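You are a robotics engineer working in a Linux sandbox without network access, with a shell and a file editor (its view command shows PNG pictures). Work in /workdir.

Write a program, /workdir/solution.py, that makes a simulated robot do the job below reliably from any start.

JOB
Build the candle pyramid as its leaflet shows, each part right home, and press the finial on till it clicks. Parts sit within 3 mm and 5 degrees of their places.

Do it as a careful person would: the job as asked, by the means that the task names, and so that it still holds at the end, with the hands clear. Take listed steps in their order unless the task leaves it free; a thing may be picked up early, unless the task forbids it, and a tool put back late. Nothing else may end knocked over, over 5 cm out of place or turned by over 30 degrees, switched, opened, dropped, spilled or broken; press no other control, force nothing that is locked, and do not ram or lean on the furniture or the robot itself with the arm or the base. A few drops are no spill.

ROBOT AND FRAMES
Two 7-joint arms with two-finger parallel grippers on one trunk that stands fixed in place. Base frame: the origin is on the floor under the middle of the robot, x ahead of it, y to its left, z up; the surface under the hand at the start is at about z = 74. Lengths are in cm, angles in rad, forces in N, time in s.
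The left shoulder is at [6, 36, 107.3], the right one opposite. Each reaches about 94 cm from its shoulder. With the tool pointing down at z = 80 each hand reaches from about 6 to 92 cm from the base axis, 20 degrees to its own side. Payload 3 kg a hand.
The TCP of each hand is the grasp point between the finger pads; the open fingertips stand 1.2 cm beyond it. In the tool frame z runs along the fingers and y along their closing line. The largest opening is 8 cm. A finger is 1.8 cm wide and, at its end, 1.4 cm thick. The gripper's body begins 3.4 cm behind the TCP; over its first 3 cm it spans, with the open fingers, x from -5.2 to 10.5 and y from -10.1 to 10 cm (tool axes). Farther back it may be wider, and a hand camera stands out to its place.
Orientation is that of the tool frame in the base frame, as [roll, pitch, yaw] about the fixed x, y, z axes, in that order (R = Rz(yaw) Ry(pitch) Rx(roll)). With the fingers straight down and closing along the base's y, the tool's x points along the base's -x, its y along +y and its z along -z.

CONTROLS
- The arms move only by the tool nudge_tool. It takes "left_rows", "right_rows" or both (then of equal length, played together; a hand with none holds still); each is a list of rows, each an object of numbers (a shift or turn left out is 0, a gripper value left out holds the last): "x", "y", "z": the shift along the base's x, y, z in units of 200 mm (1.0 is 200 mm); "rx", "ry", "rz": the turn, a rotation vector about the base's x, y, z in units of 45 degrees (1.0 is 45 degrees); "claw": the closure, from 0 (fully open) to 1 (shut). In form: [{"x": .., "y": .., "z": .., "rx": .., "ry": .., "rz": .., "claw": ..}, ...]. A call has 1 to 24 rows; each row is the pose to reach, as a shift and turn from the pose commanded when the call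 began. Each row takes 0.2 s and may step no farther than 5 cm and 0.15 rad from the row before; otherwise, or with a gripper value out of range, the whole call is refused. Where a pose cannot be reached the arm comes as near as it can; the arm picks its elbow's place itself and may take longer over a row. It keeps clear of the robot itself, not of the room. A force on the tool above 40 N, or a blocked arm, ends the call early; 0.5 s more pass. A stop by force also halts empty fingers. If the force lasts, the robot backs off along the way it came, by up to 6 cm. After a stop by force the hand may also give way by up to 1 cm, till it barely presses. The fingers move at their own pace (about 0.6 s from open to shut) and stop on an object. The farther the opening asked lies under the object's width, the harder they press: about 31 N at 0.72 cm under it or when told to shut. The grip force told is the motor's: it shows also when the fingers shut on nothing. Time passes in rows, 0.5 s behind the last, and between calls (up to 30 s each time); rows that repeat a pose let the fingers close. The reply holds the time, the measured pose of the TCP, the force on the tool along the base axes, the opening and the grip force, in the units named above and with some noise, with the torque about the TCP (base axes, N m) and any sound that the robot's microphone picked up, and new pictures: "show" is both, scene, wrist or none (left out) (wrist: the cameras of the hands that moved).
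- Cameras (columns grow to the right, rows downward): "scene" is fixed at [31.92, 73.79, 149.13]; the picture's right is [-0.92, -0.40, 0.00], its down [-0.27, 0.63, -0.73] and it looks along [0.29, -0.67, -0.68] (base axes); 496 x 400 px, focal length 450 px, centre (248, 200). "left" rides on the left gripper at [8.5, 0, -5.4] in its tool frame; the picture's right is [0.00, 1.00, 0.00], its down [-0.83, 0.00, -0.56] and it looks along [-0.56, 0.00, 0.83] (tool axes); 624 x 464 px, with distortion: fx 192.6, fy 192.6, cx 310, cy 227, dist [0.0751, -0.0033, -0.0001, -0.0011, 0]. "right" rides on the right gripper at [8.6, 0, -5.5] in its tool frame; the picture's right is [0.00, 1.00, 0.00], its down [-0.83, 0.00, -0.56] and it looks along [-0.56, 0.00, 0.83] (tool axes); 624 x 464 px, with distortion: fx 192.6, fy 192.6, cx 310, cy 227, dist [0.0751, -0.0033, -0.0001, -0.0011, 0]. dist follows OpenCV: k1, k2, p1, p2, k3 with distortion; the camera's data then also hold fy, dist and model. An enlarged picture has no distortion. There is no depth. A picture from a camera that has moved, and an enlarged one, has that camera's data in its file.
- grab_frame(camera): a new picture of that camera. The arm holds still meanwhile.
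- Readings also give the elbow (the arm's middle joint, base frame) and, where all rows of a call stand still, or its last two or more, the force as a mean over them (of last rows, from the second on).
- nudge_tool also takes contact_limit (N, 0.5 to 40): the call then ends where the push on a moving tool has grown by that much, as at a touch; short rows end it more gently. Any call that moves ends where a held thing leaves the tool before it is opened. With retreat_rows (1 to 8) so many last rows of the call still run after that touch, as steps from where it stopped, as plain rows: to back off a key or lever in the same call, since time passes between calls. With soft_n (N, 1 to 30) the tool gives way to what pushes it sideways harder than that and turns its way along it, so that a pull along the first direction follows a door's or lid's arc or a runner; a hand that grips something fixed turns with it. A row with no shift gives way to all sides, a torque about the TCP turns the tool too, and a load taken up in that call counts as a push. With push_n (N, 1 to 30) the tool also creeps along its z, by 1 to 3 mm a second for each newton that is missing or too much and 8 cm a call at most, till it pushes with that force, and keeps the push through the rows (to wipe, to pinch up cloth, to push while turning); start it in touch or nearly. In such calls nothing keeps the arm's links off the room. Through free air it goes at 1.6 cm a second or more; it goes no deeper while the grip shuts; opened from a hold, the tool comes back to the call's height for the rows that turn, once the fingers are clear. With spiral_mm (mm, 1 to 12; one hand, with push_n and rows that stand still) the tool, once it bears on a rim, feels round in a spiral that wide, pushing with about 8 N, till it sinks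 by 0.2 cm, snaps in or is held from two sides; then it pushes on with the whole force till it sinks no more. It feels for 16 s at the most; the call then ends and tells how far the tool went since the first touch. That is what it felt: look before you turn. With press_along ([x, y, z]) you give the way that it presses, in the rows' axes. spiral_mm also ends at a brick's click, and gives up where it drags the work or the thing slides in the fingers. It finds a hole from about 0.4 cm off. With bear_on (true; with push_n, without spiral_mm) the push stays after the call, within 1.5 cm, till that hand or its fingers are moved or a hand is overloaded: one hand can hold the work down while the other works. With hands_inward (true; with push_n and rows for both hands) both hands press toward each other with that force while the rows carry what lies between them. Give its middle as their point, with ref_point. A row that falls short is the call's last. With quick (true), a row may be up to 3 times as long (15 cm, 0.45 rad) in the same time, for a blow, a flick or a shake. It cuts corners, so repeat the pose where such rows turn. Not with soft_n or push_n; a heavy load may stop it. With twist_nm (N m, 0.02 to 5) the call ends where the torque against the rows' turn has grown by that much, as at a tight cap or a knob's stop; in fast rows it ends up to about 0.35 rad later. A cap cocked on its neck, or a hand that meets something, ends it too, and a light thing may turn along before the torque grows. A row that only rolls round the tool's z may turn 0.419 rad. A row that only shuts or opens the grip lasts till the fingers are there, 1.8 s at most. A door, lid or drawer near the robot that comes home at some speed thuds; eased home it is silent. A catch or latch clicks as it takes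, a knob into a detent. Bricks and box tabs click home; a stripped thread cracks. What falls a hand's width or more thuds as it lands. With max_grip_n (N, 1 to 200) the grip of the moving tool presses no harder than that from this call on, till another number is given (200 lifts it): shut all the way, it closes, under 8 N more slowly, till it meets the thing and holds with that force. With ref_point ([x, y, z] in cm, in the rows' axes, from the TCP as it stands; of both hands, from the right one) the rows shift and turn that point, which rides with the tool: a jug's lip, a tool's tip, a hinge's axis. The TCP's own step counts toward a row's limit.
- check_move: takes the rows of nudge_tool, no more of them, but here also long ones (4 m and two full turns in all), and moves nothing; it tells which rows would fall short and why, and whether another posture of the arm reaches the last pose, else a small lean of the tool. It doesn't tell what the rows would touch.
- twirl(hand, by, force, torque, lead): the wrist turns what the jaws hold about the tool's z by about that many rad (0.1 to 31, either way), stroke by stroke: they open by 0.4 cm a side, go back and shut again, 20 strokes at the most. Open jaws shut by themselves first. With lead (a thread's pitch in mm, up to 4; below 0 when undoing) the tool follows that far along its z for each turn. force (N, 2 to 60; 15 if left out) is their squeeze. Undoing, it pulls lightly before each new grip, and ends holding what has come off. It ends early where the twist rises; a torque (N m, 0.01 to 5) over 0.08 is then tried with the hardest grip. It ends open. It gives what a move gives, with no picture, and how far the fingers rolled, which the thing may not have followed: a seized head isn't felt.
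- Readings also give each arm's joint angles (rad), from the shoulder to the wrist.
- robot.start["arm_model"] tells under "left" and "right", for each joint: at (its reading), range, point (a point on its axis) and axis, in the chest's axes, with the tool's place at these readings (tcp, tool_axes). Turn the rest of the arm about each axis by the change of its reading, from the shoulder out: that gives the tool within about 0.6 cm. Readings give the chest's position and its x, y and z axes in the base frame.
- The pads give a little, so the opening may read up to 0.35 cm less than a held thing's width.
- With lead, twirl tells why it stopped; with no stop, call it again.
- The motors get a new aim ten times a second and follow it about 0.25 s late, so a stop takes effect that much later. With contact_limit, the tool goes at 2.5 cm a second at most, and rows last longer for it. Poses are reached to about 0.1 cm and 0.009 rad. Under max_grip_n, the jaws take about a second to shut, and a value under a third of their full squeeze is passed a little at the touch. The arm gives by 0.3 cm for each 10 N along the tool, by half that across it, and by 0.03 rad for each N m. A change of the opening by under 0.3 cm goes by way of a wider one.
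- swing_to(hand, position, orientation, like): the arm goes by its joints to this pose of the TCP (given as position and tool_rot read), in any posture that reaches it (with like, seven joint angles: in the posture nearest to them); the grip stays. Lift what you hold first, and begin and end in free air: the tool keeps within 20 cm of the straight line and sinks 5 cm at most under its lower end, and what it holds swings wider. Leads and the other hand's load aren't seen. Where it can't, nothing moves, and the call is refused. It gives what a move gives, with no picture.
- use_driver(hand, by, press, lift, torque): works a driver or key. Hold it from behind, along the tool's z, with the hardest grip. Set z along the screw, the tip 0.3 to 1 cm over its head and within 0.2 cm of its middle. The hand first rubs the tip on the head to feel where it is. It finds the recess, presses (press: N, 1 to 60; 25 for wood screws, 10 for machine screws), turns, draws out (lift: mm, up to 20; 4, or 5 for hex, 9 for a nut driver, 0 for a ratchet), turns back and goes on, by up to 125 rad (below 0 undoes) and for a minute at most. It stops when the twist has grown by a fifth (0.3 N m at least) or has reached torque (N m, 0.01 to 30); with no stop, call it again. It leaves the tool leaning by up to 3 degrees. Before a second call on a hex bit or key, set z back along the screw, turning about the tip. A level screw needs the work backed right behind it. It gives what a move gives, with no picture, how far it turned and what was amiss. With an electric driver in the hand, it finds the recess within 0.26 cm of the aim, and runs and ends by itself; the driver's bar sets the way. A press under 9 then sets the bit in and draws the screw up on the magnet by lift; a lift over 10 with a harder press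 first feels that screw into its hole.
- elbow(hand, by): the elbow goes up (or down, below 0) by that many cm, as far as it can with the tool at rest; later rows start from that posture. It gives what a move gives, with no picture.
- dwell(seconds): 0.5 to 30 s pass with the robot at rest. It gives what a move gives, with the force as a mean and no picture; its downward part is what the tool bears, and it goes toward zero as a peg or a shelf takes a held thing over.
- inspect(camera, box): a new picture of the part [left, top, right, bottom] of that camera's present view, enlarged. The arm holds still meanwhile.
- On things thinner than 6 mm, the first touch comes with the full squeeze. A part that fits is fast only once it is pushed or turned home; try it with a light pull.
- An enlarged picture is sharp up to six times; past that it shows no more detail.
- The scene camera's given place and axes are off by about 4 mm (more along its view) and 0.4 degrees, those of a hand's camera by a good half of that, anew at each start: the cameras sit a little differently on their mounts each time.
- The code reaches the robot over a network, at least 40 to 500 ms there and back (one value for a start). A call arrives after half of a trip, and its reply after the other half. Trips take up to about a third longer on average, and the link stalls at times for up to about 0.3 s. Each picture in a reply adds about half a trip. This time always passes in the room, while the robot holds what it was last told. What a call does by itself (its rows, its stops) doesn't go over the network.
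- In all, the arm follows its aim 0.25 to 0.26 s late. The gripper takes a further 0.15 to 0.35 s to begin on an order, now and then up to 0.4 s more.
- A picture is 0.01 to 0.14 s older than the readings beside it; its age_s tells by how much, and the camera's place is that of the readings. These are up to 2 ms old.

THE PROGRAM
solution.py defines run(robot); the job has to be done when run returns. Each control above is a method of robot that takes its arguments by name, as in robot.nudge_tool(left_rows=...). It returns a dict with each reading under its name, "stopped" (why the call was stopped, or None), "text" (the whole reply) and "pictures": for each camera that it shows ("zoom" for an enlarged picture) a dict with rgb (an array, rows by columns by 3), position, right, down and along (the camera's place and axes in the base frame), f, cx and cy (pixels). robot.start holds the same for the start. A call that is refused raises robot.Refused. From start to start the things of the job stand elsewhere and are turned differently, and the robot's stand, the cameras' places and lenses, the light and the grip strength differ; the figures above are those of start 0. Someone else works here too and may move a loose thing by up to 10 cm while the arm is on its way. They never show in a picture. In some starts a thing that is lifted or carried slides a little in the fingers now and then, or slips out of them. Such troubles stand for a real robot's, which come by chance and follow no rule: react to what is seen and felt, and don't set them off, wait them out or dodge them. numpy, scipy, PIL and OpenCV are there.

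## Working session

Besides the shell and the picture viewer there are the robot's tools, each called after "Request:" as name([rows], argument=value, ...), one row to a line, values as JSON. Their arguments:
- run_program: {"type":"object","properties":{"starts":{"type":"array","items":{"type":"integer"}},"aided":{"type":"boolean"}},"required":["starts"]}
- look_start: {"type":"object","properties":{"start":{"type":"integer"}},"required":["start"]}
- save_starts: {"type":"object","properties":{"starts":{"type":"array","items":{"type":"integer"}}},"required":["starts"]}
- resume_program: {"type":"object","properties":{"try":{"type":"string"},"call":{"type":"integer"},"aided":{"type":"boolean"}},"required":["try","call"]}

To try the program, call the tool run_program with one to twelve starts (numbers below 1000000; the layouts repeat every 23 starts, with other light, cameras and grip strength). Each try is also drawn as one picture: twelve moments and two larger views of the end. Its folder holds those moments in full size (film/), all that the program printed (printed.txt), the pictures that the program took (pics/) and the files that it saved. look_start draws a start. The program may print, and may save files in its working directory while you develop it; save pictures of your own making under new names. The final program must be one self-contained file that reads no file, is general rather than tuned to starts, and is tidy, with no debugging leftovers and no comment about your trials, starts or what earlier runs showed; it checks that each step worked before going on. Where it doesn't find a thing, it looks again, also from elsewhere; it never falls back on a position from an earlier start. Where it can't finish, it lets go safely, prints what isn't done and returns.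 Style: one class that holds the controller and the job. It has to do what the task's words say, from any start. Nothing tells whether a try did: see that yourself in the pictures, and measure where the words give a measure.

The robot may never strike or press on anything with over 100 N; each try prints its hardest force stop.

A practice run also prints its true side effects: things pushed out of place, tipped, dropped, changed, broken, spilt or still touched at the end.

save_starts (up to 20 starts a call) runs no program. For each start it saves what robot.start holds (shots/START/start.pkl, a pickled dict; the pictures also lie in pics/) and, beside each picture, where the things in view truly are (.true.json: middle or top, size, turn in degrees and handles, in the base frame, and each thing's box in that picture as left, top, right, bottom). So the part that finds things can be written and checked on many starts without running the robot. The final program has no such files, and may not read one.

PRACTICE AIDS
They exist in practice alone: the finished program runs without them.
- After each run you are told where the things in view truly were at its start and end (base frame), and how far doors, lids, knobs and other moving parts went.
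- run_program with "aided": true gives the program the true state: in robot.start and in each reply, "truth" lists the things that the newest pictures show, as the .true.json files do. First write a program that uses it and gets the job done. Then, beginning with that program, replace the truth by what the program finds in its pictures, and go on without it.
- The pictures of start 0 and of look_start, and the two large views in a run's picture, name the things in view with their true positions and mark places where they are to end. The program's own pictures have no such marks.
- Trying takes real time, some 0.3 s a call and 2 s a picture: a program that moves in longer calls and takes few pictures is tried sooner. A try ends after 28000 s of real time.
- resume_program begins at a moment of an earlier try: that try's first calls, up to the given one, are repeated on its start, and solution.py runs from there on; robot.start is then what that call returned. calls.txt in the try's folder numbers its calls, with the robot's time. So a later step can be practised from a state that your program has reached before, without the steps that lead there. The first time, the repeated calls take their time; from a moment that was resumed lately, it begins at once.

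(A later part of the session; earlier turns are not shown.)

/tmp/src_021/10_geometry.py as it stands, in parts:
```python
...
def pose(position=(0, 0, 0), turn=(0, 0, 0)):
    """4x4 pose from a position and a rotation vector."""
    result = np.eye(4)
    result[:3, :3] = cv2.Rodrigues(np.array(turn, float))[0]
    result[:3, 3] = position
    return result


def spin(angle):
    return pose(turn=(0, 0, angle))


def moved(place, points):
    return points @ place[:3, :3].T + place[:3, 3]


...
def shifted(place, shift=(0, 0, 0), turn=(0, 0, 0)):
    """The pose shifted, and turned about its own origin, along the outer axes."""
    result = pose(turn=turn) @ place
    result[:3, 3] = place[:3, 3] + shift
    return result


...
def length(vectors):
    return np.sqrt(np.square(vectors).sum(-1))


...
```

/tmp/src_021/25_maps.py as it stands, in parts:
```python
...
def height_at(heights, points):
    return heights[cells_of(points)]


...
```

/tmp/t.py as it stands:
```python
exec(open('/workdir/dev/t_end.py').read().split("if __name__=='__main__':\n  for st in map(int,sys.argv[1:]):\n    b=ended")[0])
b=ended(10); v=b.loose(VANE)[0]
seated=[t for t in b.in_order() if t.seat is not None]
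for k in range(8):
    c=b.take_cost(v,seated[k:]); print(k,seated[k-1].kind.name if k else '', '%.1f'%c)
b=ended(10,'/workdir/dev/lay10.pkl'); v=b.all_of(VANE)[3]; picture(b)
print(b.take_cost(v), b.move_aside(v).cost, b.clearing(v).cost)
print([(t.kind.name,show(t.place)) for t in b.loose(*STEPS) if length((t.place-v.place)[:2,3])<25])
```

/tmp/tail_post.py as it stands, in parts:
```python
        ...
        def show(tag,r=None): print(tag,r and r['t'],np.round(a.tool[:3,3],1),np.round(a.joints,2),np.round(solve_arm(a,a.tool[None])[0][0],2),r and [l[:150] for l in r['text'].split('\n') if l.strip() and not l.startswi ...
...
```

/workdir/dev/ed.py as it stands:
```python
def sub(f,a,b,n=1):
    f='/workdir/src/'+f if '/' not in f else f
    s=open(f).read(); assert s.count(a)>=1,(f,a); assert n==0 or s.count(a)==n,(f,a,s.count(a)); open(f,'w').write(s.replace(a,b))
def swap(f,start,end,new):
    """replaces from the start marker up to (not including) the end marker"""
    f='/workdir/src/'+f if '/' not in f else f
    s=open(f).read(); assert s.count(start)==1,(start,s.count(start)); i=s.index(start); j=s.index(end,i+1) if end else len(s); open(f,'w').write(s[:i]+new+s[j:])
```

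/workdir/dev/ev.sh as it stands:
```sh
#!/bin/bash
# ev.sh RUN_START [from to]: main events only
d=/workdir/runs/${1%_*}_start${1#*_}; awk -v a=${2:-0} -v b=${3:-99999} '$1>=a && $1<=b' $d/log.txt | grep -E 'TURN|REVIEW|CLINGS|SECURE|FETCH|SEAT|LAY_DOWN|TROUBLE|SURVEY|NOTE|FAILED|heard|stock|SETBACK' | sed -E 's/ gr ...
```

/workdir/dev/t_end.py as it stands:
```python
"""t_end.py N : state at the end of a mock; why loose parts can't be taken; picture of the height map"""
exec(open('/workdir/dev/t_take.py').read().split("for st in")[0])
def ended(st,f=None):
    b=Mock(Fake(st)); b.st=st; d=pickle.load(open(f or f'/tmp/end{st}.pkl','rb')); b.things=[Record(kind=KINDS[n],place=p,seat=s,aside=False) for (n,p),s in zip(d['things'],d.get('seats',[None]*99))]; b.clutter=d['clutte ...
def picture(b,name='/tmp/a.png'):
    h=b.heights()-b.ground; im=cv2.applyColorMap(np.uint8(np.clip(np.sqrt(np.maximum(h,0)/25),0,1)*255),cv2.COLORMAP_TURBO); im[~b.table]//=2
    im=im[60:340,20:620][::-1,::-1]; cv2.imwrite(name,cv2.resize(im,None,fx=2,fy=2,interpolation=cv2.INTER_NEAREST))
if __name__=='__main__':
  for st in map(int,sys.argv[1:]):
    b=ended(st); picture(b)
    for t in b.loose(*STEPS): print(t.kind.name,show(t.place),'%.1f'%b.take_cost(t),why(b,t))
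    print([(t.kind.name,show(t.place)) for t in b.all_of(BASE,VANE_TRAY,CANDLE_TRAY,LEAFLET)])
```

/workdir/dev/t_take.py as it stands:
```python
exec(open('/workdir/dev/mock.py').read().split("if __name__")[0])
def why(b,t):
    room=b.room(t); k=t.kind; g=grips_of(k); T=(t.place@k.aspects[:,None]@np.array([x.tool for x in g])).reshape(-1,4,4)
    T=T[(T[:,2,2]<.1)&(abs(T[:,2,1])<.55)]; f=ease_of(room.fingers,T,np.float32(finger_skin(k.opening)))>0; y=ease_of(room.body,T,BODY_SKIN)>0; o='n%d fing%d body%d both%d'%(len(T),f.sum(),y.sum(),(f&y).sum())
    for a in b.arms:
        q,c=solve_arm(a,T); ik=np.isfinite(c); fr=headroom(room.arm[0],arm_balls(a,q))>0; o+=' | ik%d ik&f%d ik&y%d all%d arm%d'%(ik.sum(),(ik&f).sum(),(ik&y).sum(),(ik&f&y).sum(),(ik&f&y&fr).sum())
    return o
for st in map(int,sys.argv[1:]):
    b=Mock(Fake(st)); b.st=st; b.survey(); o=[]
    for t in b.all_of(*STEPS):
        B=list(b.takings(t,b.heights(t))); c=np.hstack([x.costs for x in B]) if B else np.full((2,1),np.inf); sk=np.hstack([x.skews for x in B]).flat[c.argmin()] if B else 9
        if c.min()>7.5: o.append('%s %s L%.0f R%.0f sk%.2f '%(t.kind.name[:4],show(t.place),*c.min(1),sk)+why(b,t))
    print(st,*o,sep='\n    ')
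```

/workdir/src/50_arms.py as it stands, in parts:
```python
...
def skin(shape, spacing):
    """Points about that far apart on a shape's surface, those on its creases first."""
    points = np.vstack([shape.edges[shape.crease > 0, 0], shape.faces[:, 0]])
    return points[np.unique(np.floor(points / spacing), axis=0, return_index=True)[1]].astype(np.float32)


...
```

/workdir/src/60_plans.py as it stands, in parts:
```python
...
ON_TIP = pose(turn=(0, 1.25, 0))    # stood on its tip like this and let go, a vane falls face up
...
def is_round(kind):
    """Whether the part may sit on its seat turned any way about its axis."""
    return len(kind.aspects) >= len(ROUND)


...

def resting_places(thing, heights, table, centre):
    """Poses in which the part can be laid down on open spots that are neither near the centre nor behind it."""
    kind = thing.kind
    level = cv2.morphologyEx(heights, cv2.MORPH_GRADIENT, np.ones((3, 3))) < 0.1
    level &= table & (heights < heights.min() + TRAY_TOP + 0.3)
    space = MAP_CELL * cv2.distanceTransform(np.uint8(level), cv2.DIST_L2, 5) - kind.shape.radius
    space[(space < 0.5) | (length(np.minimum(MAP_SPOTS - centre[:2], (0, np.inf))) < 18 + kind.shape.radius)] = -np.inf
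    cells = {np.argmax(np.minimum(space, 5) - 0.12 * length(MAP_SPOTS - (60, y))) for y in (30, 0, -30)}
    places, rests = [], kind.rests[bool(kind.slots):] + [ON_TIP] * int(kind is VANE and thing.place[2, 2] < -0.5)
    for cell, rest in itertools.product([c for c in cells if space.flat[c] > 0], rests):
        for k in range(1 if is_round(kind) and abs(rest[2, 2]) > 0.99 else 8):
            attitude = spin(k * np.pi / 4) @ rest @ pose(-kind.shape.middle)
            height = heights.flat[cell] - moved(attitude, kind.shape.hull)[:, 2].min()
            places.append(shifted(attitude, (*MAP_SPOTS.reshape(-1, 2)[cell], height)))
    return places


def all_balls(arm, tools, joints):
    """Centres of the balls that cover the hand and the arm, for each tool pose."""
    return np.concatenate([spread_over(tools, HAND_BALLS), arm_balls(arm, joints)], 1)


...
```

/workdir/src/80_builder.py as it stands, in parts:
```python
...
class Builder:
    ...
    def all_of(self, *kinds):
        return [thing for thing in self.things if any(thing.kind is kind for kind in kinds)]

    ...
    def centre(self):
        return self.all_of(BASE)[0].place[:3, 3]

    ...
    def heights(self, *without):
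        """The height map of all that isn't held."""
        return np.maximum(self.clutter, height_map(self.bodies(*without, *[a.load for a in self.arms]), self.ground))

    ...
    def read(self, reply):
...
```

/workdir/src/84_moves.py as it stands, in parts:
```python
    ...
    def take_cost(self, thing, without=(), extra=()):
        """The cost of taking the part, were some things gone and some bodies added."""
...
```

View /tmp/a.png

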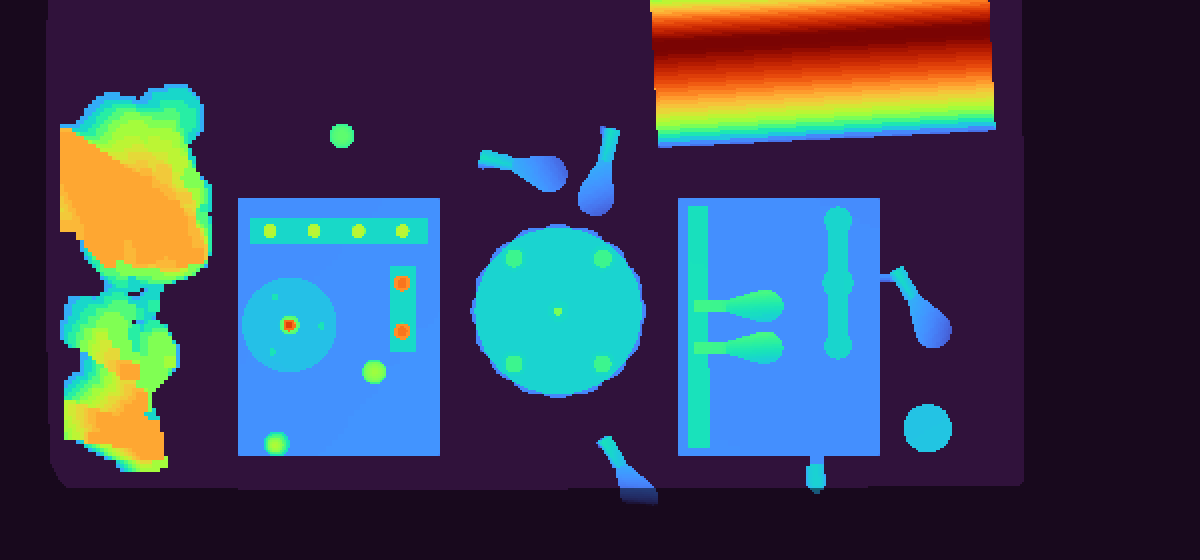

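```bash
cd /workdir && export OMP_NUM_THREADS=1 && python - <<'E'
exec(open('/workdir/dev/ed.py').read())
swap('60_plans.py','def resting_places','def all_balls','''def resting_places(thing, heights, table, centre):
    """Poses in which the part can be laid down on open spots that are neither near the centre nor behind it."""
    kind, level = thing.kind, cv2.morphologyEx(heights, cv2.MORPH_GRADIENT, np.ones((3, 3))) < 0.1
    level &= table & (heights < heights.min() + TRAY_TOP + 0.3)
    space = MAP_CELL * cv2.distanceTransform(np.uint8(level), cv2.DIST_L2, 5)
    space[length(np.minimum(MAP_SPOTS - centre[:2], (0, np.inf))) < 18] = 0
    spots, places = MAP_SPOTS[::5, ::5].reshape(-1, 2), []
    for rest in kind.rests[bool(kind.slots):] + [ON_TIP] * int(kind is VANE and thing.place[2, 2] < -0.5):
        for k in range(1 if is_round(kind) and abs(rest[2, 2]) > 0.99 else 8):
            attitude = spin(k * np.pi / 4) @ rest @ pose(-kind.shape.middle)
            points = moved(attitude, np.vstack([kind.shape.hull[::4], skin(kind.shape, 1.5)]))
            gaps = height_at(space, spots[:, None] + points[:, :2]).min(1) - 3 * (rest is ON_TIP)
            scores = np.where(gaps > 1, np.minimum(gaps, 5), -np.inf)
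            for i in {np.argmax(scores - 0.12 * length(spots - (60, y))) for y in (30, 0, -30) if gaps.max() > 1}:
                height = height_at(heights, spots[i]) - moved(attitude, kind.shape.hull)[:, 2].min()
                places.append(shifted(attitude, (*spots[i], height)))
    return places


''')
E
sed -i 's/for k in range(8):/for k in range(0):/' /tmp/t.py; time python /tmp/t.py | head -1; dev/ev.sh 021_52 | head -40
```

```text
8.268247928036994 22.29691978391434 inf
   0.0 SURVEY
  27.0 stock#0 missing ['vane']
  65.5 REVIEW
  65.5 stock#23 missing ['vane']
  86.8 SURVEY
 122.2 REVIEW
 122.2 stock#46 missing ['vane']
 143.0 FETCH turntable left cost 0.0 seat 0  goal (62.74 15.55 76.45 | -0.0 -0.0 -88.5)
 165.9 SEAT turntable left cost 0.0 seat 0  goal (62.74 15.55 76.45 | 0.0 0.0 76.5)
 195.8   NOTE turntable 0 off [-0.01  0.    0.02] 0.1 deg
 195.8 FETCH acorn left cost 1.9 seat 0  goal (65.64 12.86 77.24 | -0.0 -0.0 -178.3)
 220.9 SEAT acorn left cost 1.2 seat 0  goal (65.64 12.86 77.24 | -0.0 -0.0 -178.3)
 254.3   NOTE acorn 0 off [-0.02 -0.04  0.04] 0.3 deg
 254.3 SETBACK ('no grip brings the fir tree home')
 290.6 SURVEY
 355.8 REVIEW
 355.8 stock#87 missing ['vane']
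 391.8 SETBACK ('no grip brings the fir tree home')
 391.8 SURVEY
 480.8 REVIEW
 480.8 stock#110 missing ['vane']
 503.9 SETBACK ('no grip brings the fir tree home')
 503.9 SURVEY
 582.7 REVIEW
 582.7 stock#133 missing ['vane']
 605.8 SETBACK ('no grip brings the fir tree home')
real	0m10.653s
user	0m10.416s
sys	0m0.239s
```

```bash
cd /workdir && export OMP_NUM_THREADS=1 && cat > /tmp/t.py <<'E'
exec(open('/workdir/dev/t_end.py').read().split("if __name__=='__main__':\n  for st in map(int,sys.argv[1:]):\n    b=ended")[0])
b=ended(6,'/workdir/dev/lay6.pkl'); v=b.all_of(TOADSTOOL)[0]; picture(b)
print(show(v.place), why(b,v))
loose=b.loose(*STEPS)
for kinds in [(CANDLE,),(PILLAR,),(CANDLE,PILLAR),(TREE,),(TREE,CANDLE),(TREE,CANDLE,PILLAR)]:
    print([k.name for k in kinds], '%.1f'%b.take_cost(v,b.all_of(*kinds)))
print([(t.kind.name,show(t.place)) for t in b.loose(*STEPS) if t.place[1,3]>25])
E
python /tmp/t.py; ls runs/021_start52 runs/021_start52/film | head -30
```

```text
(90.82 54.50 74.10 | -7.4 1.3 -47.7) n4240 fing3348 body452 both420 | ik260 ik&f199 ik&y0 all0 arm0 | ik0 ik&f0 ik&y0 all0 arm0
['candle'] inf
['pillar'] inf
['candle', 'pillar'] inf
['fir tree'] inf
['fir tree', 'candle'] inf
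['fir tree', 'candle', 'pillar'] inf
[('turntable', '(70.46 47.56 74.97 | 0.1 0.0 179.9)'), ('candle', '(80.95 45.52 75.04 | -0.6 0.3 2.0)'), ('candle', '(80.95 34.53 75.04 | -0.3 0.2 3.6)'), ('candle', '(80.87 50.96 75.00 | -1.5 1.4 1.2)'), ('candle', '(80.94 39.98 75.05 | -0.8 0.2 -0.7)'), ('pillar', '(68.47 34.53 75.11 | -0.2 -0.1 1.4)'), ('pillar', '(74.47 34.54 75.14 | -0.2 -0.1 -1.0)'), ('fir tree', '(72.19 60.62 74.11 | -0.5 -0.4 -16.4)'), ('toadstool', '(90.82 54.50 74.10 | -7.4 1.3 -47.7)'), ('acorn', '(57.38 41.54 74.96 | -0.3 -0.2 10.9)')]
runs/021_start52:
calls.txt
film
film.png
fits.pkl
lay1.pkl
lay2.pkl
lay3.pkl
lay4.pkl
lay5.pkl
log.txt
pics
printed.txt
solution.py

runs/021_start52/film:
00_0s.png
01_24s.png
02_60s.png
03_85s.png
04_112s.png
05_154s.png
06_181s.png
07_231s.png
08_322s.png
09_427s.png
10_502s.png
11_606s.png
```

View /tmp/a.png

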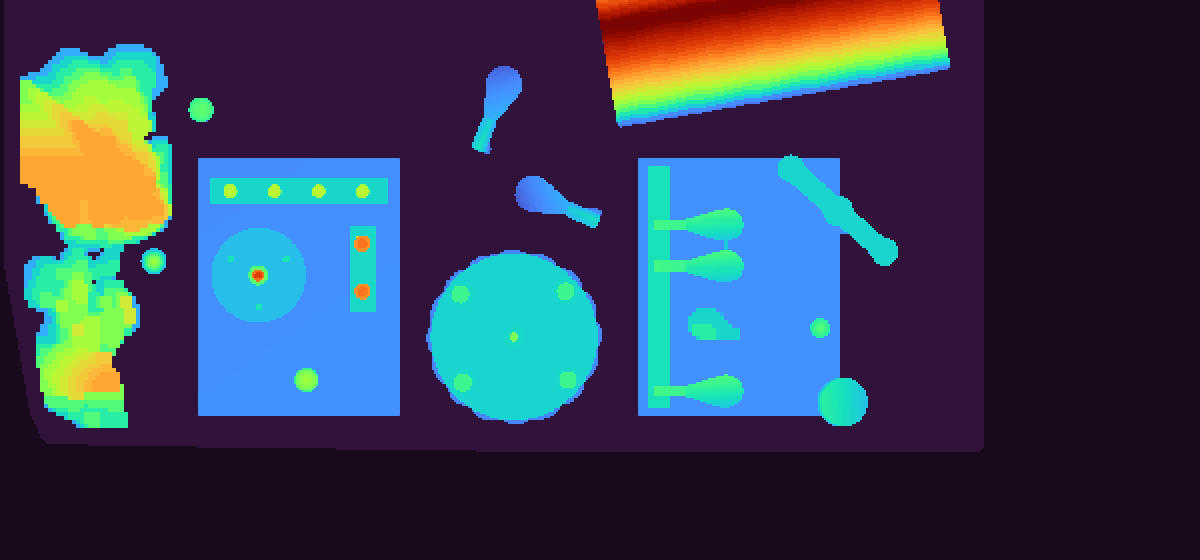

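```bash
cd /workdir && export OMP_NUM_THREADS=1 && cat dev/t_miss.py dev/pic.py | head -60; grep -n vane runs/021_start52/log.txt | head -12 | cut -c1-150; ls runs/021_start52/pics | head -20
```

```text
"""t_miss.py RUN rec kind x y z : why a missing kind isn't found"""
exec(open('/workdir/dev/rp.py').read().split("if __name__")[0])
r=sys.argv[1]; d=records(r)[int(sys.argv[2])]; b,vs=restore(r,d); kind=KINDS[sys.argv[3]]; p=np.array(sys.argv[4:7],float)
_jf=judged_fit
def judged_fit(shape,start,*a,**k):
    f=_jf(shape,start,*a,**k)
    if shape is kind.shape: print('fit',show(start),show(f.place),'%.2f/%.2f'%(f.score,f.quality),np.round(f.qualities,2))
    return f
mark_known(vs,b.bodies())
heaps = cv2.morphologyEx(np.uint8(clutter_map(vs, b.ground, b.table) > b.ground), cv2.MORPH_OPEN, disc(4.5)); print('heap',height_at(heaps,p),'floor',height_at(b.floor(),p))
b.take_stock(vs); print('missing',b.missing(kind))
ims=[]
for v in vs:
    u,z=pixels_of(v,p)
    if in_picture(v,u):
        h=int(v.f*5/z); x,y=u.astype(int); im=draw(v,[(t.kind.shape,t.place) for t in b.all_of(kind)]); im=im[max(y-h,0):y+h,max(x-h,0):x+h].copy(); print(v.index,h,v.clear[y,x],bin(v.claimed[y,x])); ims.append(im)
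sheet(ims,4,w=350)
"""pic.py RUN call... : the pictures taken at these calls"""
exec(open('/workdir/dev/rp.py').read().split("if __name__")[0])
d=rundir(sys.argv[1]); pics=sorted(glob.glob(d+'/pics/*_zoom.png'),key=lambda p:int(os.path.basename(p).split('_')[0]))
calls=[int(l.split()[0].strip('.:')) for l in open(d+'/calls.txt') if 'inspect' in l]
ims=[]
for c in map(int,sys.argv[2:]):
    k=int(np.argmin(np.abs(np.array(calls)-c))); im=cv2.imread(pics[k]); cv2.putText(im,'c%d'%calls[k],(3,20),0,.7,(0,255,255),2); ims.append(im)
sheet(ims,min(4,len(ims)) if len(ims)>3 else len(ims),w=400)
12:  27.0 c17 stock#0 missing ['vane']
25:  65.5 c28   fit#3 vane tray loose OK ['0.64/0.74'] [0.66 0.73 0.77 0.87 0.71] sh 4.0 d [ 0.01 -0.06  0.01] [-0.1  0.   0. ] (68.96 -12.45 74.04 | 
39:  65.5 c28   fit#17 vane loose OK ['0.72/0.74'] [0.   0.56 0.83 0.84 0.68] sh 3.4 d [-0.02 -0.05 -0.05] [-0.9 -0.   0.2] (55.98 -2.48 76.87 | 0.7 2
40:  65.5 c28   fit#18 vane loose OK ['0.78/0.79'] [0.83 0.85 0.71 0.74 0.82] sh 6.1 d [ 0.   -0.07 -0.03] [-0.1  0.3 -0.1] (76.77 -2.48 76.88 | 1.1 3
41:  65.5 c28   fit#19 vane loose OK ['0.78/0.80'] [0.84 0.89 0.66 0.77 0.84] sh 5.7 d [-0.03 -0.08  0.  ] [ 0.3 -1.4  0.3] (71.58 -2.48 76.86 | 0.5 3
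42:  65.5 c28   fit#20 vane loose OK ['0.76/0.80'] [0.84 0.87 0.84 0.71 0.74] sh 5.6 d [ 0.01 -0.07 -0.1 ] [-0.1 -0.2  0.2] (77.68 5.50 75.31 | -37.2 
43:  65.5 c28   fit#21 vane loose OK ['0.75/0.76'] [0.71 0.77 0.76 0.8  0.74] sh 4.0 d [-0.06 -0.07 -0.01] [ 0.1 -0.  -0.1] (86.57 19.63 75.39 | -36.1
45:  65.5 c28 stock#23 missing ['vane']
54:  86.8 c41      vane tray None (68.96 -12.45 74.04 | -0.0 -0.0 0.0)
65:  86.8 c41      vane None (55.98 -2.48 76.87 | 0.7 2.7 -90.0)
66:  86.8 c41      vane None (76.77 -2.48 76.88 | 1.1 3.1 -89.9)
67:  86.8 c41      vane None (71.58 -2.48 76.86 | 0.5 3.0 -90.0)
000_left.json
000_left.png
000_right.json
000_right.png
000_scene.json
000_scene.png
004_zoom.json
004_zoom.png
006_zoom.json
006_zoom.png
009_zoom.json
009_zoom.png
011_zoom.json
011_zoom.png
014_zoom.json
014_zoom.png
016_zoom.json
016_zoom.png
019_zoom.json
019_zoom.png
```

```bash
cd /workdir && cat src/30_edges.py src/40_search.py
```

```text
# ---------------------------------------------------------------- fitting a shape to pictures
def pixels_of(view, points):
    """Image coordinates and depths of points in a view."""
    local = (points - view.place[:3, 3]) @ view.place[:3, :3]
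    depth = np.maximum(local[..., 2], 0.5)
    return view.f * local[..., :2] / depth[..., None] + view.centre, depth


def in_picture(view, pixels, border=2):
    return np.all((pixels >= border) & (pixels <= np.array(view.image.shape[1::-1]) - 1 - border), -1)


def sampled(image, pixels):
    flat = pixels.reshape(-1, pixels.shape[-2], 2).astype(np.float32)
    values = cv2.remap(image, flat, None, cv2.INTER_LINEAR, borderMode=cv2.BORDER_REPLICATE)
    return values.reshape(pixels.shape[:-1] + image.shape[2:])


def edge_matches(view, shape, place, index, reach):
    """The strongest picture edges within reach (cm) across each of the shape's edge samples."""
    points = moved(place, shape.edges[index, 0])
    pixels, depth = pixels_of(view, points)
    along = pixels_of(view, points + 0.01 * shape.edges[index, 1] @ place[:3, :3].T)[0] - pixels
    good = in_picture(view, pixels, 4) & (length(along) * depth / view.f > 0.0025)
    if good.sum() < 6:
        return None
    points, pixels, along, cell = points[good], pixels[good], unit(along[good]), depth[good] / view.f
    across = along[:, ::-1] * [-1, 1]
    stride = max(1.0, reach / np.median(cell) / 24)
    count = int(reach / np.median(cell) / stride) + 4
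    offsets = np.arange(-count, count + 1) * stride
    line = pixels[:, None] + offsets[:, None] * across[:, None]
    tones = np.mean([sampled(view.image, line + k * 1.5 * along[:, None]) for k in (-1, 0, 1)], 0)
    slope = length(tones[:, 2:] - tones[:, :-2])
    before, peak, after = slope[:, :-2], slope[:, 1:-1], slope[:, 2:]
    strength = peak / (tones[:, 2:-2].mean(-1) + 40) * ((peak > before) & (peak >= after))
    found = offsets[2:-2] + stride * 0.5 * (before - after) / np.minimum(before + after - 2 * peak, -1e-6)
    best = np.argsort(-strength, 1)[:, :5]
    strength, found = np.take_along_axis(strength, best, 1), np.take_along_axis(found, best, 1)
    normals = np.c_[across, -((pixels - view.centre) * across).sum(1) / view.f] @ view.place[:3, :3].T
    return Record(points=points, normals=normals, offsets=found * cell[:, None], cell=cell, index=index[good],
                  weights=strength ** 2 / (strength ** 2 + 0.09 ** 2))


def nearest_edges(matches, expected, spread):
    """Soft choice of each sample's edge around the expected offset, as (offset, weight)."""
    spread = np.maximum(spread, 0.7 * matches.cell)
    likely = matches.weights * np.exp(-0.5 * ((matches.offsets - expected[:, None]) / spread[:, None]) ** 2)
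    sharp = likely ** 2
    offset = (sharp * matches.offsets).sum(1) / np.maximum(sharp.sum(1), 1e-12)
    return offset, likely.max(1) ** 2 / (likely.max(1) + 0.1) / (spread / 0.02) ** 2


def joined(records):
    return Record(**{key: np.concatenate([vars(r)[key] for r in records]) for key in vars(records[0])})


def pose_rates(matches, origin):
    """How each sample moves across its edge when the shape shifts, or turns about the origin."""
    return np.c_[matches.normals, np.cross(matches.points - origin, matches.normals)]


def solve_matches(matches, rates, stiffness, drift, first, last):
    """The step that best lays the samples on their edges, held back by a prior."""
    step = np.zeros(rates.shape[1])
    for spread in np.geomspace(first, last, 6):
        offset, weight = nearest_edges(matches, rates @ step, spread)
        weighted = rates.T * weight / 0.06 ** 2
        firmness = weighted @ rates + stiffness
        step = np.linalg.solve(firmness, weighted @ offset - stiffness @ drift)
    return step, firmness


def fit_shape(shape, start, views, others, reach, spreads, about=None):
    """Refines a pose on the views' edges. spreads: how far it may shift along and turn about the axes of a
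    pose, by default those of the base frame through its middle."""
    first = middle = pose(moved(start, shape.middle)) if about is None else about
    basis, centring = np.kron(np.eye(2), first[:3, :3]), inverse(start) @ first
    stiffness = basis @ np.diag(1 / np.square(spreads)) @ basis.T
    place, fine = start, False
    for attempt in itertools.count():
        if attempt == 0 or fine:
            shown = [outline_points(shape, place, v.place[:3, 3], [*others, *v.hands]) for v in views]
        found = [edge_matches(v, shape, place, index, reach) for v, index in zip(views, shown)]
        if not any(found):
            return Record(place=start, quality=0.0, qualities=[0.0] * len(views), doubt=np.inf)
        matches = joined([m for m in found if m])
        rates = pose_rates(matches, middle[:3, 3])
        drift = np.r_[middle[:3, 3] - first[:3, 3], turn_of(middle @ inverse(first))]
        step, firmness = solve_matches(matches, rates, stiffness, drift, reach / 2, max(reach / 6, 0.015))
        origin, middle = middle[:3, 3], shifted(middle, step[:3], step[3:])
        place = middle @ inverse(centring)
        if fine:
            break
        fine, reach = reach < 0.2, reach / 1.8

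    def quality(m):
        miss = np.abs(m.offsets - (pose_rates(m, origin) @ step)[:, None])
        return (m.weights * np.exp(-0.5 * (miss / np.maximum(0.035, 0.9 * m.cell[:, None])) ** 2)).max(1).mean()

    return Record(place=place, quality=quality(matches), qualities=[quality(m) if m else 0.0 for m in found],
                  doubt=np.sqrt(np.linalg.eigvalsh(np.linalg.inv(firmness)[:3, :3]).max()), found=found)


def calibrate(arms, views, base):
    """Finds from the base's edges how the cameras sit on the hands and how the arms lie to each other; updates
    the arms and the views, and returns the base's pose."""
    stiffness = np.diag(1 / np.square([2, 2, .2, .003, .003, .1, *[.25, .25, .5, .005, .005, .005] * 2, .06, .06, .06]))
    total = np.r_[np.zeros(6), np.ravel([(a.correction[:3, 3], turn_of(a.correction)) for a in arms]), arms[1].shift]
    for reach in 1, .7, .5, .3, .2, .12, .1:
        found, rates = [], []
        for view in views:
            eye, k = view.place[:3, 3], view.arm is arms[1]
            matches = edge_matches(view, BASE.shape, base, outline_points(BASE.shape, base, eye, view.hands), reach)
            if matches:
                camera = -pose_rates(matches, eye) @ np.kron(np.eye(2), view.place[:3, :3])
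                rates.append(np.c_[pose_rates(matches, base[:3, 3]), camera * (1 - k), camera * k, -matches.normals * k])
                found.append(matches)
        step, _ = solve_matches(joined(found), np.vstack(rates), stiffness, total, reach / 2, max(reach / 6, 0.015))
        total, base = total + step, shifted(base, step[:3], step[3:6])
        arms[0].correction, arms[1].correction = (pose(*values) for values in total[6:18].reshape(2, 2, 3))
        arms[1].shift = total[18:]
        for view in views:
            view.place = shifted(view.given @ view.arm.correction, view.arm.shift)
    for arm in arms:
        own = [view for view in views if view.arm is arm]
        rates = np.vstack([np.c_[view.reading[:3, :3], np.eye(3)] for view in own] + [0.1 * np.eye(6)[3:]])
        offsets = np.ravel([view.given[:3, 3] - view.reading[:3, 3] for view in own] + [np.zeros(3)])
        arm.bias = np.linalg.lstsq(rates, offsets, rcond=None)[0][3:]
    return base


# ---------------------------------------------------------------- finding a thing in pictures
# Each material's log tones against those of the table top: three means, then three spreads.
TONES = np.array([[.31, -.11, .25, .05, .07, .35], [.44, -.31, -.05, .05, .06, .35], [.47, -.07, -.50, .08, .06, .35],
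                  [.69, -.33, -.35, .08, .07, .35], [1.1, .00, -.85, .20, .08, .35], [-.32, -.30, -.45, .10, .08, .35],
                  [.50, -.85, -.25, .09, .22, .50], [.26, .03, .05, .04, .04, .35], [.17, .15, .00, .04, .04, .30],
                  [.00, .00, -.05, .04, .04, .30], [.22, .06, .40, .04, .04, .25]])
TONE_LOW, TONE_CELL, TONE_BINS = np.array([-.6, -1.4, -2.2]), np.array([.032, .032, .22]), (64, 58, 16)
HEADINGS = 8


def affinity_table():
    """For each material and colour code, how well the colour suits it compared with the best material."""
    tones = TONE_LOW + TONE_CELL * (np.indices(TONE_BINS).reshape(3, -1).T + 0.5)
    density = np.array([(1 + np.square((tones - t[:3]) / t[3:]).sum(1) / 5) ** -4 for t in TONES])
    return np.sqrt(density / np.maximum(density.max(0), 0.03)).astype(np.float32)


AFFINITY = affinity_table()


def log_tones(rgb):
    """Red and blue against green, and green itself, as logarithms."""
    red, green, blue = np.moveaxis(np.log(np.asarray(rgb, np.float32) + 6), -1, 0)
    return np.stack([red - green, blue - green, green], -1)


def table_tone(views):
    """The tone of the green table top, as the commonest greenish one."""
    tones = np.concatenate([log_tones(v.image[::4, ::4]).reshape(-1, 3) for v in views])
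    tone = np.median(tones[np.argsort(tones[:, 0])[:len(tones) // 6]], 0)
    for _ in range(3):
        tone = np.median(tones[length(tones[:, :2] - tone[:2]) < 0.08], 0)
    return tone


def colour_codes(view):
    if view.codes is None:
        cells = ((log_tones(view.image) - view.arm.tone - TONE_LOW) / TONE_CELL).astype(np.int32)
        view.codes = np.ravel_multi_index(tuple(np.moveaxis(cells, -1, 0)), TONE_BINS, 'clip').astype(np.uint16)
    return view.codes


def ridge_maps(view):
    """For each heading of an edge's normal, the distance to the nearest such edge in quarter pixels."""
    if view.ridges is None:
        tones = np.log(np.float32(view.image) + 25)
        gx, gy = (cv2.Sobel(tones, cv2.CV_32F, dx, 1 - dx) / 8 for dx in (1, 0))
        xx, xy, yy = (gx * gx).sum(-1), (gx * gy).sum(-1), (gy * gy).sum(-1)
        angle, slope = 0.5 * np.arctan2(2 * xy, xx - yy), 4000 * np.sqrt(xx + yy)
        ridges = cv2.Canny(np.int16(slope * np.cos(angle)), np.int16(slope * np.sin(angle)), 90, 170, L2gradient=True)
        masks = [(ridges == 0) | (np.abs(wrapped(angle - k * np.pi / HEADINGS, np.pi)) > 0.34) for k in range(HEADINGS)]
        view.ridges = np.uint8([np.minimum(4 * cv2.distanceTransform(np.uint8(m), cv2.DIST_L2, 3), 255) for m in masks])
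    return view.ridges


def painted(view, bodies):
    """An image in which each pixel has a bit set for each material of the bodies that lies in its line of sight."""
    layers = {}
    for shape, place in bodies:
        for solid in shape.solids:
            pixels, depth = pixels_of(view, moved(place, solid.corners))
            if np.sum(depth > 1) > 2:
                hull = cv2.convexHull(np.int32(np.clip(pixels[depth > 1], -3000, 3000)))
                layer = layers.setdefault(solid.material, np.zeros(view.image.shape[:2], np.uint8))
                cv2.fillConvexPoly(layer, hull, 1)
    return sum((np.uint16(cv2.dilate(layer, np.ones((3, 3)))) << material for material, layer in layers.items()),
               np.zeros(view.image.shape[:2], np.uint16))


def mark_known(views, bodies, covers=()):
    """Notes in the views which pixels the known bodies claim, and which are clear of the hands and the covers."""
    for view in views:
        view.claimed = painted(view, [*bodies, *view.hands])
        view.clear = (view.claimed >> STEEL == 0) & (painted(view, covers) == 0)
        view.clear[[0, -1]] = view.clear[:, [0, -1]] = False


def few(count, most):
    return np.random.default_rng(0).permutation(count)[:most]


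def read_pixels(view, local):
    """Row, column and whether it is seen, for points in the camera's axes."""
    pixels = view.f * local[..., :2] / np.maximum(local[..., 2:], 0.5) + view.centre + 0.5
    column, row = (np.clip(pixels[..., k], 0, view.image.shape[1 - k] - 1).astype(np.int32) for k in (0, 1))
    return row, column, view.clear[row, column]


def colour_evidence(view, material, row, column):
    """A colour that a known thing accounts for counts for less."""
    return AFFINITY[material, colour_codes(view)[row, column]] * (1 - 0.5 * (view.claimed[row, column] >> material & 1))


def likeness(shape, poses, views, blur=None, samples=40):
    """How well the views show the shape at each pose: by its colours and, given a blur (cm), its edges too."""
    index = few(len(shape.faces), samples)
    faces, materials = shape.faces[index].astype(np.float32), shape.materials[index]
    index = few(len(shape.edges), 700)
    edges, crease = shape.edges[index].astype(np.float32), shape.crease[index]
    sums = np.zeros((4, len(poses)))
    for view in views:
        local = (inverse(view.place) @ poses).astype(np.float32)
        middle = local[:, :3, :3] @ shape.middle + local[:, :3, 3]
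        near = np.flatnonzero(in_picture(view, view.f * middle[:, :2] / np.maximum(middle[:, 2:], 0.5) + view.centre,
                                         -0.5 * view.f * shape.radius / np.maximum(middle[:, 2:], 5)))
        turns, shifts = local[near, :3, :3].transpose(0, 2, 1), local[near, :3, 3]
        eyes = -np.einsum('nij,nj->ni', turns, shifts)

        def facing(samples, k):
            return eyes @ samples[:, k].T - (samples[:, 0] * samples[:, k]).sum(1)

        row, column, seen = read_pixels(view, faces[:, 0] @ turns + shifts[:, None])
        weight = seen * np.maximum(facing(faces, 1), 0) / length(eyes)[:, None]
        sums[:2, near] += (weight * colour_evidence(view, materials, row, column)).sum(1), weight.sum(1)
        if blur:
            a, b = facing(edges, 2) > 0, facing(edges, 3) > 0
            n, k = np.nonzero(np.where(a & b, crease != 0, (a ^ b) & (crease >= 0)))
            points, along = (edges[k, :2] @ turns[n]).transpose(1, 0, 2)
            points = points + shifts[n]
            along = along[:, :2] * points[:, 2:] - points[:, :2] * along[:, 2:]
            way = np.rint(np.arctan2(along[:, 0], -along[:, 1]) * HEADINGS / np.pi).astype(int) % HEADINGS
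            row, column, seen = read_pixels(view, points)
            miss = ridge_maps(view)[way, row, column] * points[:, 2] / (4 * view.f * blur)
            weight = seen * np.where(a & b, 0.4, 1.0)[n, k]
            sums[2:, near] += np.bincount(n, weight / (1 + miss ** 2), len(near)), np.bincount(n, weight, len(near))
    colour = sums[0] / (sums[1] + samples / 25)
    return colour * (sums[2] / (sums[3] + 8) if blur else 1)


def settled(shape, poses, floor):
    """The poses, each raised or lowered till the shape rests on the floor map."""
    points = np.vstack([shape.hull[few(len(shape.hull), 90)], shape.edges[few(len(shape.edges), 40), 0]])
    points = points @ poses[:, :3, :3].transpose(0, 2, 1) + poses[:, None, :3, 3]
    poses = poses.copy()
    poses[:, 2, 3] += (height_at(floor, points) - points[..., 2]).max(1)
    return poses


def jiggled(shape, poses, spread, spin_spread, count, random):
    """For each pose, itself and count - 1 others near it."""
    turns = random.normal(size=(len(poses), count, 3)) * spread / shape.radius
    turns[..., :2] *= random.random((len(poses), count, 1)) < 0.5
    own = random.normal(size=(len(poses), count, 1)) * spin_spread * UP
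    shifts = random.normal(size=turns.shape) * spread * 0.7
    turns[:, 0] = own[:, 0] = shifts[:, 0] = 0
    result = np.repeat(poses, count, 0)
    middles = result[:, :3, :3] @ shape.middle + result[:, :3, 3] + shifts.reshape(-1, 3)
    outer, inner = (Rotation.from_rotvec(t.reshape(-1, 3)).as_matrix() for t in (turns, own))
    result[:, :3, :3] = outer @ result[:, :3, :3] @ inner
    result[:, :3, 3] = middles - result[:, :3, :3] @ shape.middle
    return result


def distinct(kind, poses, scores, count):
    """Indices of the best poses that differ in place or, for up to three at a place, in attitude."""
    marks, chosen = poses[:, :3, :3] @ kind.mark + poses[:, :3, 3], []
    axes = poses[:, :3, 2] if kind.period < 3 else poses[:, :3, :3].reshape(-1, 9) / 1.4
    for i in np.argsort(-scores):
        close = [j for j in chosen if length(marks[i] - marks[j]) < 0.6 * kind.shape.radius]
        if len(close) < 3 and all(length(axes[i] - axes[j]) > 0.45 for j in close):
            chosen.append(i)
        if len(chosen) == count:
            break
    return chosen


def polished(kind, poses, views, spread, floor=None):
    """The poses after a random search near each, on the floor map if there is one; the best first."""
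    random = np.random.default_rng(0)
    for spread in np.geomspace(spread, 0.12, 9):
        poses = jiggled(kind.shape, poses, spread, 0.6 * spread * kind.period * (kind.period < 3.2), 28, random)
        poses = poses if floor is None else settled(kind.shape, poses, floor)
        scores = likeness(kind.shape, poses, views, max(spread, 0.18), 70).reshape(-1, 28)
        poses = poses[28 * np.arange(len(scores)) + scores.argmax(1)]
    return [poses[i] for i in distinct(kind, poses, scores.max(1), len(poses))]


def guesses(kind, views, floor, area, count):
    """Likely poses of a kind of thing that rests on the floor map within the area's cells, best first."""
    shape, stride = kind.shape, max(2, int(kind.shape.radius / 2.5))
    spots = MAP_ORIGIN + MAP_CELL * stride * np.argwhere(area[::stride, ::stride])
    seeds, scores = [], []
    for rest in kind.rests:
        period = kind.period if abs(rest[2, 2]) > 0.99 and kind.period < 4 else 2 * np.pi
        attitudes = np.array([spin(2 * np.pi * k / 20) @ rest for k in range(max(1, round(20 * period / 2 / np.pi)))])
        attitudes[:, :3, 3] = -attitudes[:, :3, :3] @ kind.mark
        marks = np.c_[spots, height_at(floor, spots) - moved(attitudes[0], shape.hull)[:, 2].min()]
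        sums = np.zeros((2, len(marks)))
        for view in views:
            row, column, seen = read_pixels(view, moved(inverse(view.place), marks))
            sums += seen * colour_evidence(view, kind.material, row, column), seen
        likely = sums[0] / (sums[1] + 0.2)
        marks = marks[np.argsort(-likely)[:min(900, np.sum(likely > 0.3))]]
        poses = np.tile(attitudes, (len(marks), 1, 1, 1))
        poses[..., :3, 3] += marks[:, None]
        score = likeness(shape, poses.reshape(-1, 4, 4), views).reshape(poses.shape[:2])
        best = np.arange(len(marks))[:, None], np.argsort(-score, 1)[:, :2]
        seeds += list(poses[best].reshape(-1, 4, 4))
        scores += list(score[best].ravel())
    if not seeds:
        return []
    poses = np.array(seeds)[np.argsort(scores)[-1500:]]
    spread = 0.25 + 0.07 * shape.radius
    poses = poses[distinct(kind, poses, likeness(shape, poses, views, spread), count)]
    return polished(kind, poses, views, 1.3 * spread, floor)[:count]


def colour_match(shape, place, views, others):
    """The share of the shape's visible faces that has the right colour, and how much of them is visible."""
    index = few(len(shape.faces), 4000)
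    points = moved(place, shape.faces[index, 0])
    index = index[np.any([in_picture(view, pixels_of(view, points)[0]) for view in views], 0)][:240]
    points, normals = moved(place, shape.faces[index, 0]), shape.faces[index, 1] @ place[:3, :3].T
    sums = np.array([0, 2.0])
    for view in views:
        eye = view.place[:3, 3]
        row, column, _ = read_pixels(view, moved(inverse(view.place), points))
        weight = np.maximum((unit(eye - points) * normals).sum(1), 0) * in_picture(view, pixels_of(view, points)[0])
        weight[weight > 0] *= ~hidden(points[weight > 0], eye, [(shape, place), *others, *view.hands])
        sums += weight @ AFFINITY[shape.materials[index], colour_codes(view)[row, column]], weight.sum()
    return sums[0] / sums[1], sums[1] / 60


def judged_fit(shape, start, views, others, spreads, about=None, reach=0.5):
    """A fit in the views that show the shape best, with a score from its edges and its colours."""
    def worth(view):
        pixels, depth = pixels_of(view, points)
        shown = in_picture(view, pixels) & ~hidden(points, view.place[:3, 3], [*others, *view.hands])
        return np.mean(shown * view.f / depth)

    points = moved(start, shape.faces[few(len(shape.faces), 16), 0])
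    views = sorted(views, key=worth)[-5:] if len(views) > 5 else views
    fit = fit_shape(shape, start, views, others, reach, spreads, about)
    colour, fit.shown = colour_match(shape, fit.place, views, others)
    fit.score = fit.quality * colour
    return fit


def shares(views, points, *materials):
    """For each material, the share of the views that show it at the points."""
    sums = np.zeros((len(materials) + 1, *points.shape[:-1]), np.float32)
    for view in views:
        row, column, seen = read_pixels(view, moved(np.float32(inverse(view.place)), points))
        codes = colour_codes(view)[row, column]
        sums += [seen * (AFFINITY[material, codes] > 0.7) for material in materials] + [seen]
    return sums[:-1] / np.maximum(sums[-1], 1)


def map_points(height):
    return np.dstack([MAP_SPOTS, np.full(MAP_SHAPE, height, np.float32)])


def patches(mask, radius, least):
    """The cells, as (column, row), of each patch of a mask that is that wide and has that many cells."""
    _, labels, stats, _ = cv2.connectedComponentsWithStats(cv2.morphologyEx(np.uint8(mask), cv2.MORPH_OPEN, disc(radius)))
    return [cv2.findNonZero(np.uint8(labels == k)) for k in 1 + np.flatnonzero(stats[1:, cv2.CC_STAT_AREA] >= least)]


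def table_cells(views, ground):
    """The cells within the outline of the green table top."""
    green = patches(shares(views, map_points(ground), TABLE)[0] > 0.45, 0.75, 500)
    if not green:
        raise RuntimeError('the table is not in sight')
    return cv2.fillConvexPoly(np.zeros(MAP_SHAPE, np.uint8), cv2.convexHull(np.vstack(green)), 1) > 0


def tray_guesses(kind, views, ground, table):
    """Poses of a tray on the patches of felt, the best first."""
    poses = []
    for cells in patches(table & (shares(views, map_points(ground + TRAY_TOP), FELT)[0] > 0.3), 0.5, 3000):
        corners = MAP_ORIGIN + MAP_CELL * cv2.boxPoints(cv2.minAreaRect(cells))[:, ::-1]
        for k in range(4):
            x, y = corners[k - 1] - corners[k], corners[k - 3] - corners[k]
            for along, across in (x, y), (y, x):
                middle = corners[k] + 16 * unit(along) + 12.5 * unit(across)
                poses += [pose((*middle, ground), (0, 0, np.arctan2(*way[::-1]))) for way in (along, -along)]
    if not poses:
        return []
    scores = likeness(kind.key, np.array(poses), views, samples=200) * likeness(kind.shape, np.array(poses), views, 0.5)
    return [poses[k] for k in np.argsort(-scores)[:3]]


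def surface_heights(view, second, ground):
    """For each pixel of a view, the height at which a second view shows the same texture; infinite if at none."""
    def texture(image):
        tones = np.log(np.float32(image).sum(-1) + 30)
        tones -= cv2.blur(tones, (15, 15))
        return tones / np.sqrt(cv2.blur(tones * tones, (15, 15)) + 1e-4)

    pixels = np.dstack(np.indices(view.clear.shape)[::-1])[::2, ::2]
    rays = np.dstack([(pixels - view.centre) / view.f, np.ones(pixels.shape[:2])]) @ view.place[:3, :3].T
    own, other = texture(view.image)[::2, ::2], texture(second.image) * second.clear
    eye, levels = view.place[:3, 3], ground + np.arange(-1, 16, 0.3)
    matches = np.array([
        cv2.blur(own * sampled(other, pixels_of(second, eye + rays * (level - eye[2]) / rays[..., 2:])[0]), (9, 9))
        for level in levels])
    heights = np.float32(np.where(matches.max(0) > 0.6, levels[matches.argmax(0)], np.inf))
    return cv2.resize(cv2.medianBlur(heights, 5), view.clear.shape[::-1], interpolation=cv2.INTER_NEAREST)


def clutter_map(views, ground, table):
    """The heights of the things on the table that nothing known accounts for, carved by the sight of bare table
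    and of lower surfaces."""
    cells = np.argwhere(cv2.erode(np.uint8(table), disc(2))[::2, ::2]) * 2
    heights = np.full(MAP_SHAPE, ground, np.float32)
    for height in ground + np.arange(0.6, 12):
        points = np.c_[MAP_SPOTS[tuple(cells.T)], np.full(len(cells), height)]
        bare, strange = np.zeros((2, len(cells)), int)
        for view in views:
            row, column, seen = read_pixels(view, moved(inverse(view.place), points))
            plain = AFFINITY[[[TABLE], [FELT]], colour_codes(view)[row, column]].max(0) > 0.5
            bare += seen & (plain | (view.surface is not None and view.surface[row, column] < height - 0.6))
            strange += seen * ~plain * np.where(view.claimed[row, column] & ~np.uint16(1 << FELT), -1, 2)
        cells = cells[(bare == 0) & (strange > 0)]
        heights[tuple(cells.T)] = height + 0.7
    return cv2.morphologyEx(cv2.dilate(heights, np.ones((2, 2))), cv2.MORPH_OPEN, np.ones((5, 5)))
```

```bash
cd /workdir && export OMP_NUM_THREADS=1 && time python dev/t_miss.py 021_52 23 vane 63 -8 76
```

```text
heap 1 floor 74.94116973876953
fit (55.95 -2.45 76.78 | 0.0 2.8 -90.0) (55.99 -2.48 76.87 | 0.9 2.7 -90.1) 0.72/0.74 [0.   0.56 0.82 0.84 0.69]
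fit (61.15 -2.45 76.78 | 0.0 2.8 -90.0) (61.26 -2.32 77.15 | 1.4 7.9 -91.2) 0.06/0.17 [0.   0.15 0.13 0.27 0.17]
fit (66.35 -2.45 76.78 | 0.0 2.8 -90.0) (66.27 -2.54 76.97 | -3.0 3.9 -87.0) 0.03/0.17 [0.21 0.15 0.19 0.15 0.12]
fit (71.55 -2.44 76.78 | 0.0 2.8 -90.0) (71.58 -2.48 76.86 | 0.5 3.0 -90.0) 0.78/0.80 [0.84 0.65 0.89 0.77 0.84]
fit (76.75 -2.44 76.78 | 0.0 2.8 -90.0) (76.77 -2.48 76.88 | 1.0 3.1 -89.9) 0.78/0.79 [0.83 0.85 0.7  0.74 0.82]
fit (81.95 -2.44 76.78 | 0.0 2.8 -90.0) (82.24 -2.73 76.67 | 1.5 4.2 -90.5) 0.02/0.22 [0.19 0.34 0.42 0.14 0.12]
fit (61.21 -16.03 76.20 | -37.0 8.0 66.0) (61.20 -16.04 76.19 | -36.3 7.6 66.3) 0.79/0.81 [0.74 0.79 0.93 0.81 0.76]
fit (90.22 -49.44 75.33 | -38.3 7.2 -25.3) (90.04 -49.55 75.30 | -38.5 6.5 -23.6) 0.20/0.20 [0.   0.   0.44 0.13 0.22]
fit (97.39 -51.53 75.05 | 103.5 -5.6 172.2) (97.33 -51.44 75.05 | 101.0 -4.7 173.4) 0.17/0.19 [0.03 0.3  0.06 0.15 0.25]
fit (84.67 -51.50 74.79 | 91.6 -10.7 171.5) (84.56 -51.43 74.66 | 92.3 -12.8 172.4) 0.18/0.19 [0.   0.17 0.2  0.23 0.16]
missing 0
0 45 True 0b100000001
4 46 True 0b100000001
8 50 True 0b100000001
10 60 True 0b100000001
real	0m6.990s
user	0m6.682s
sys	0m0.317s
```

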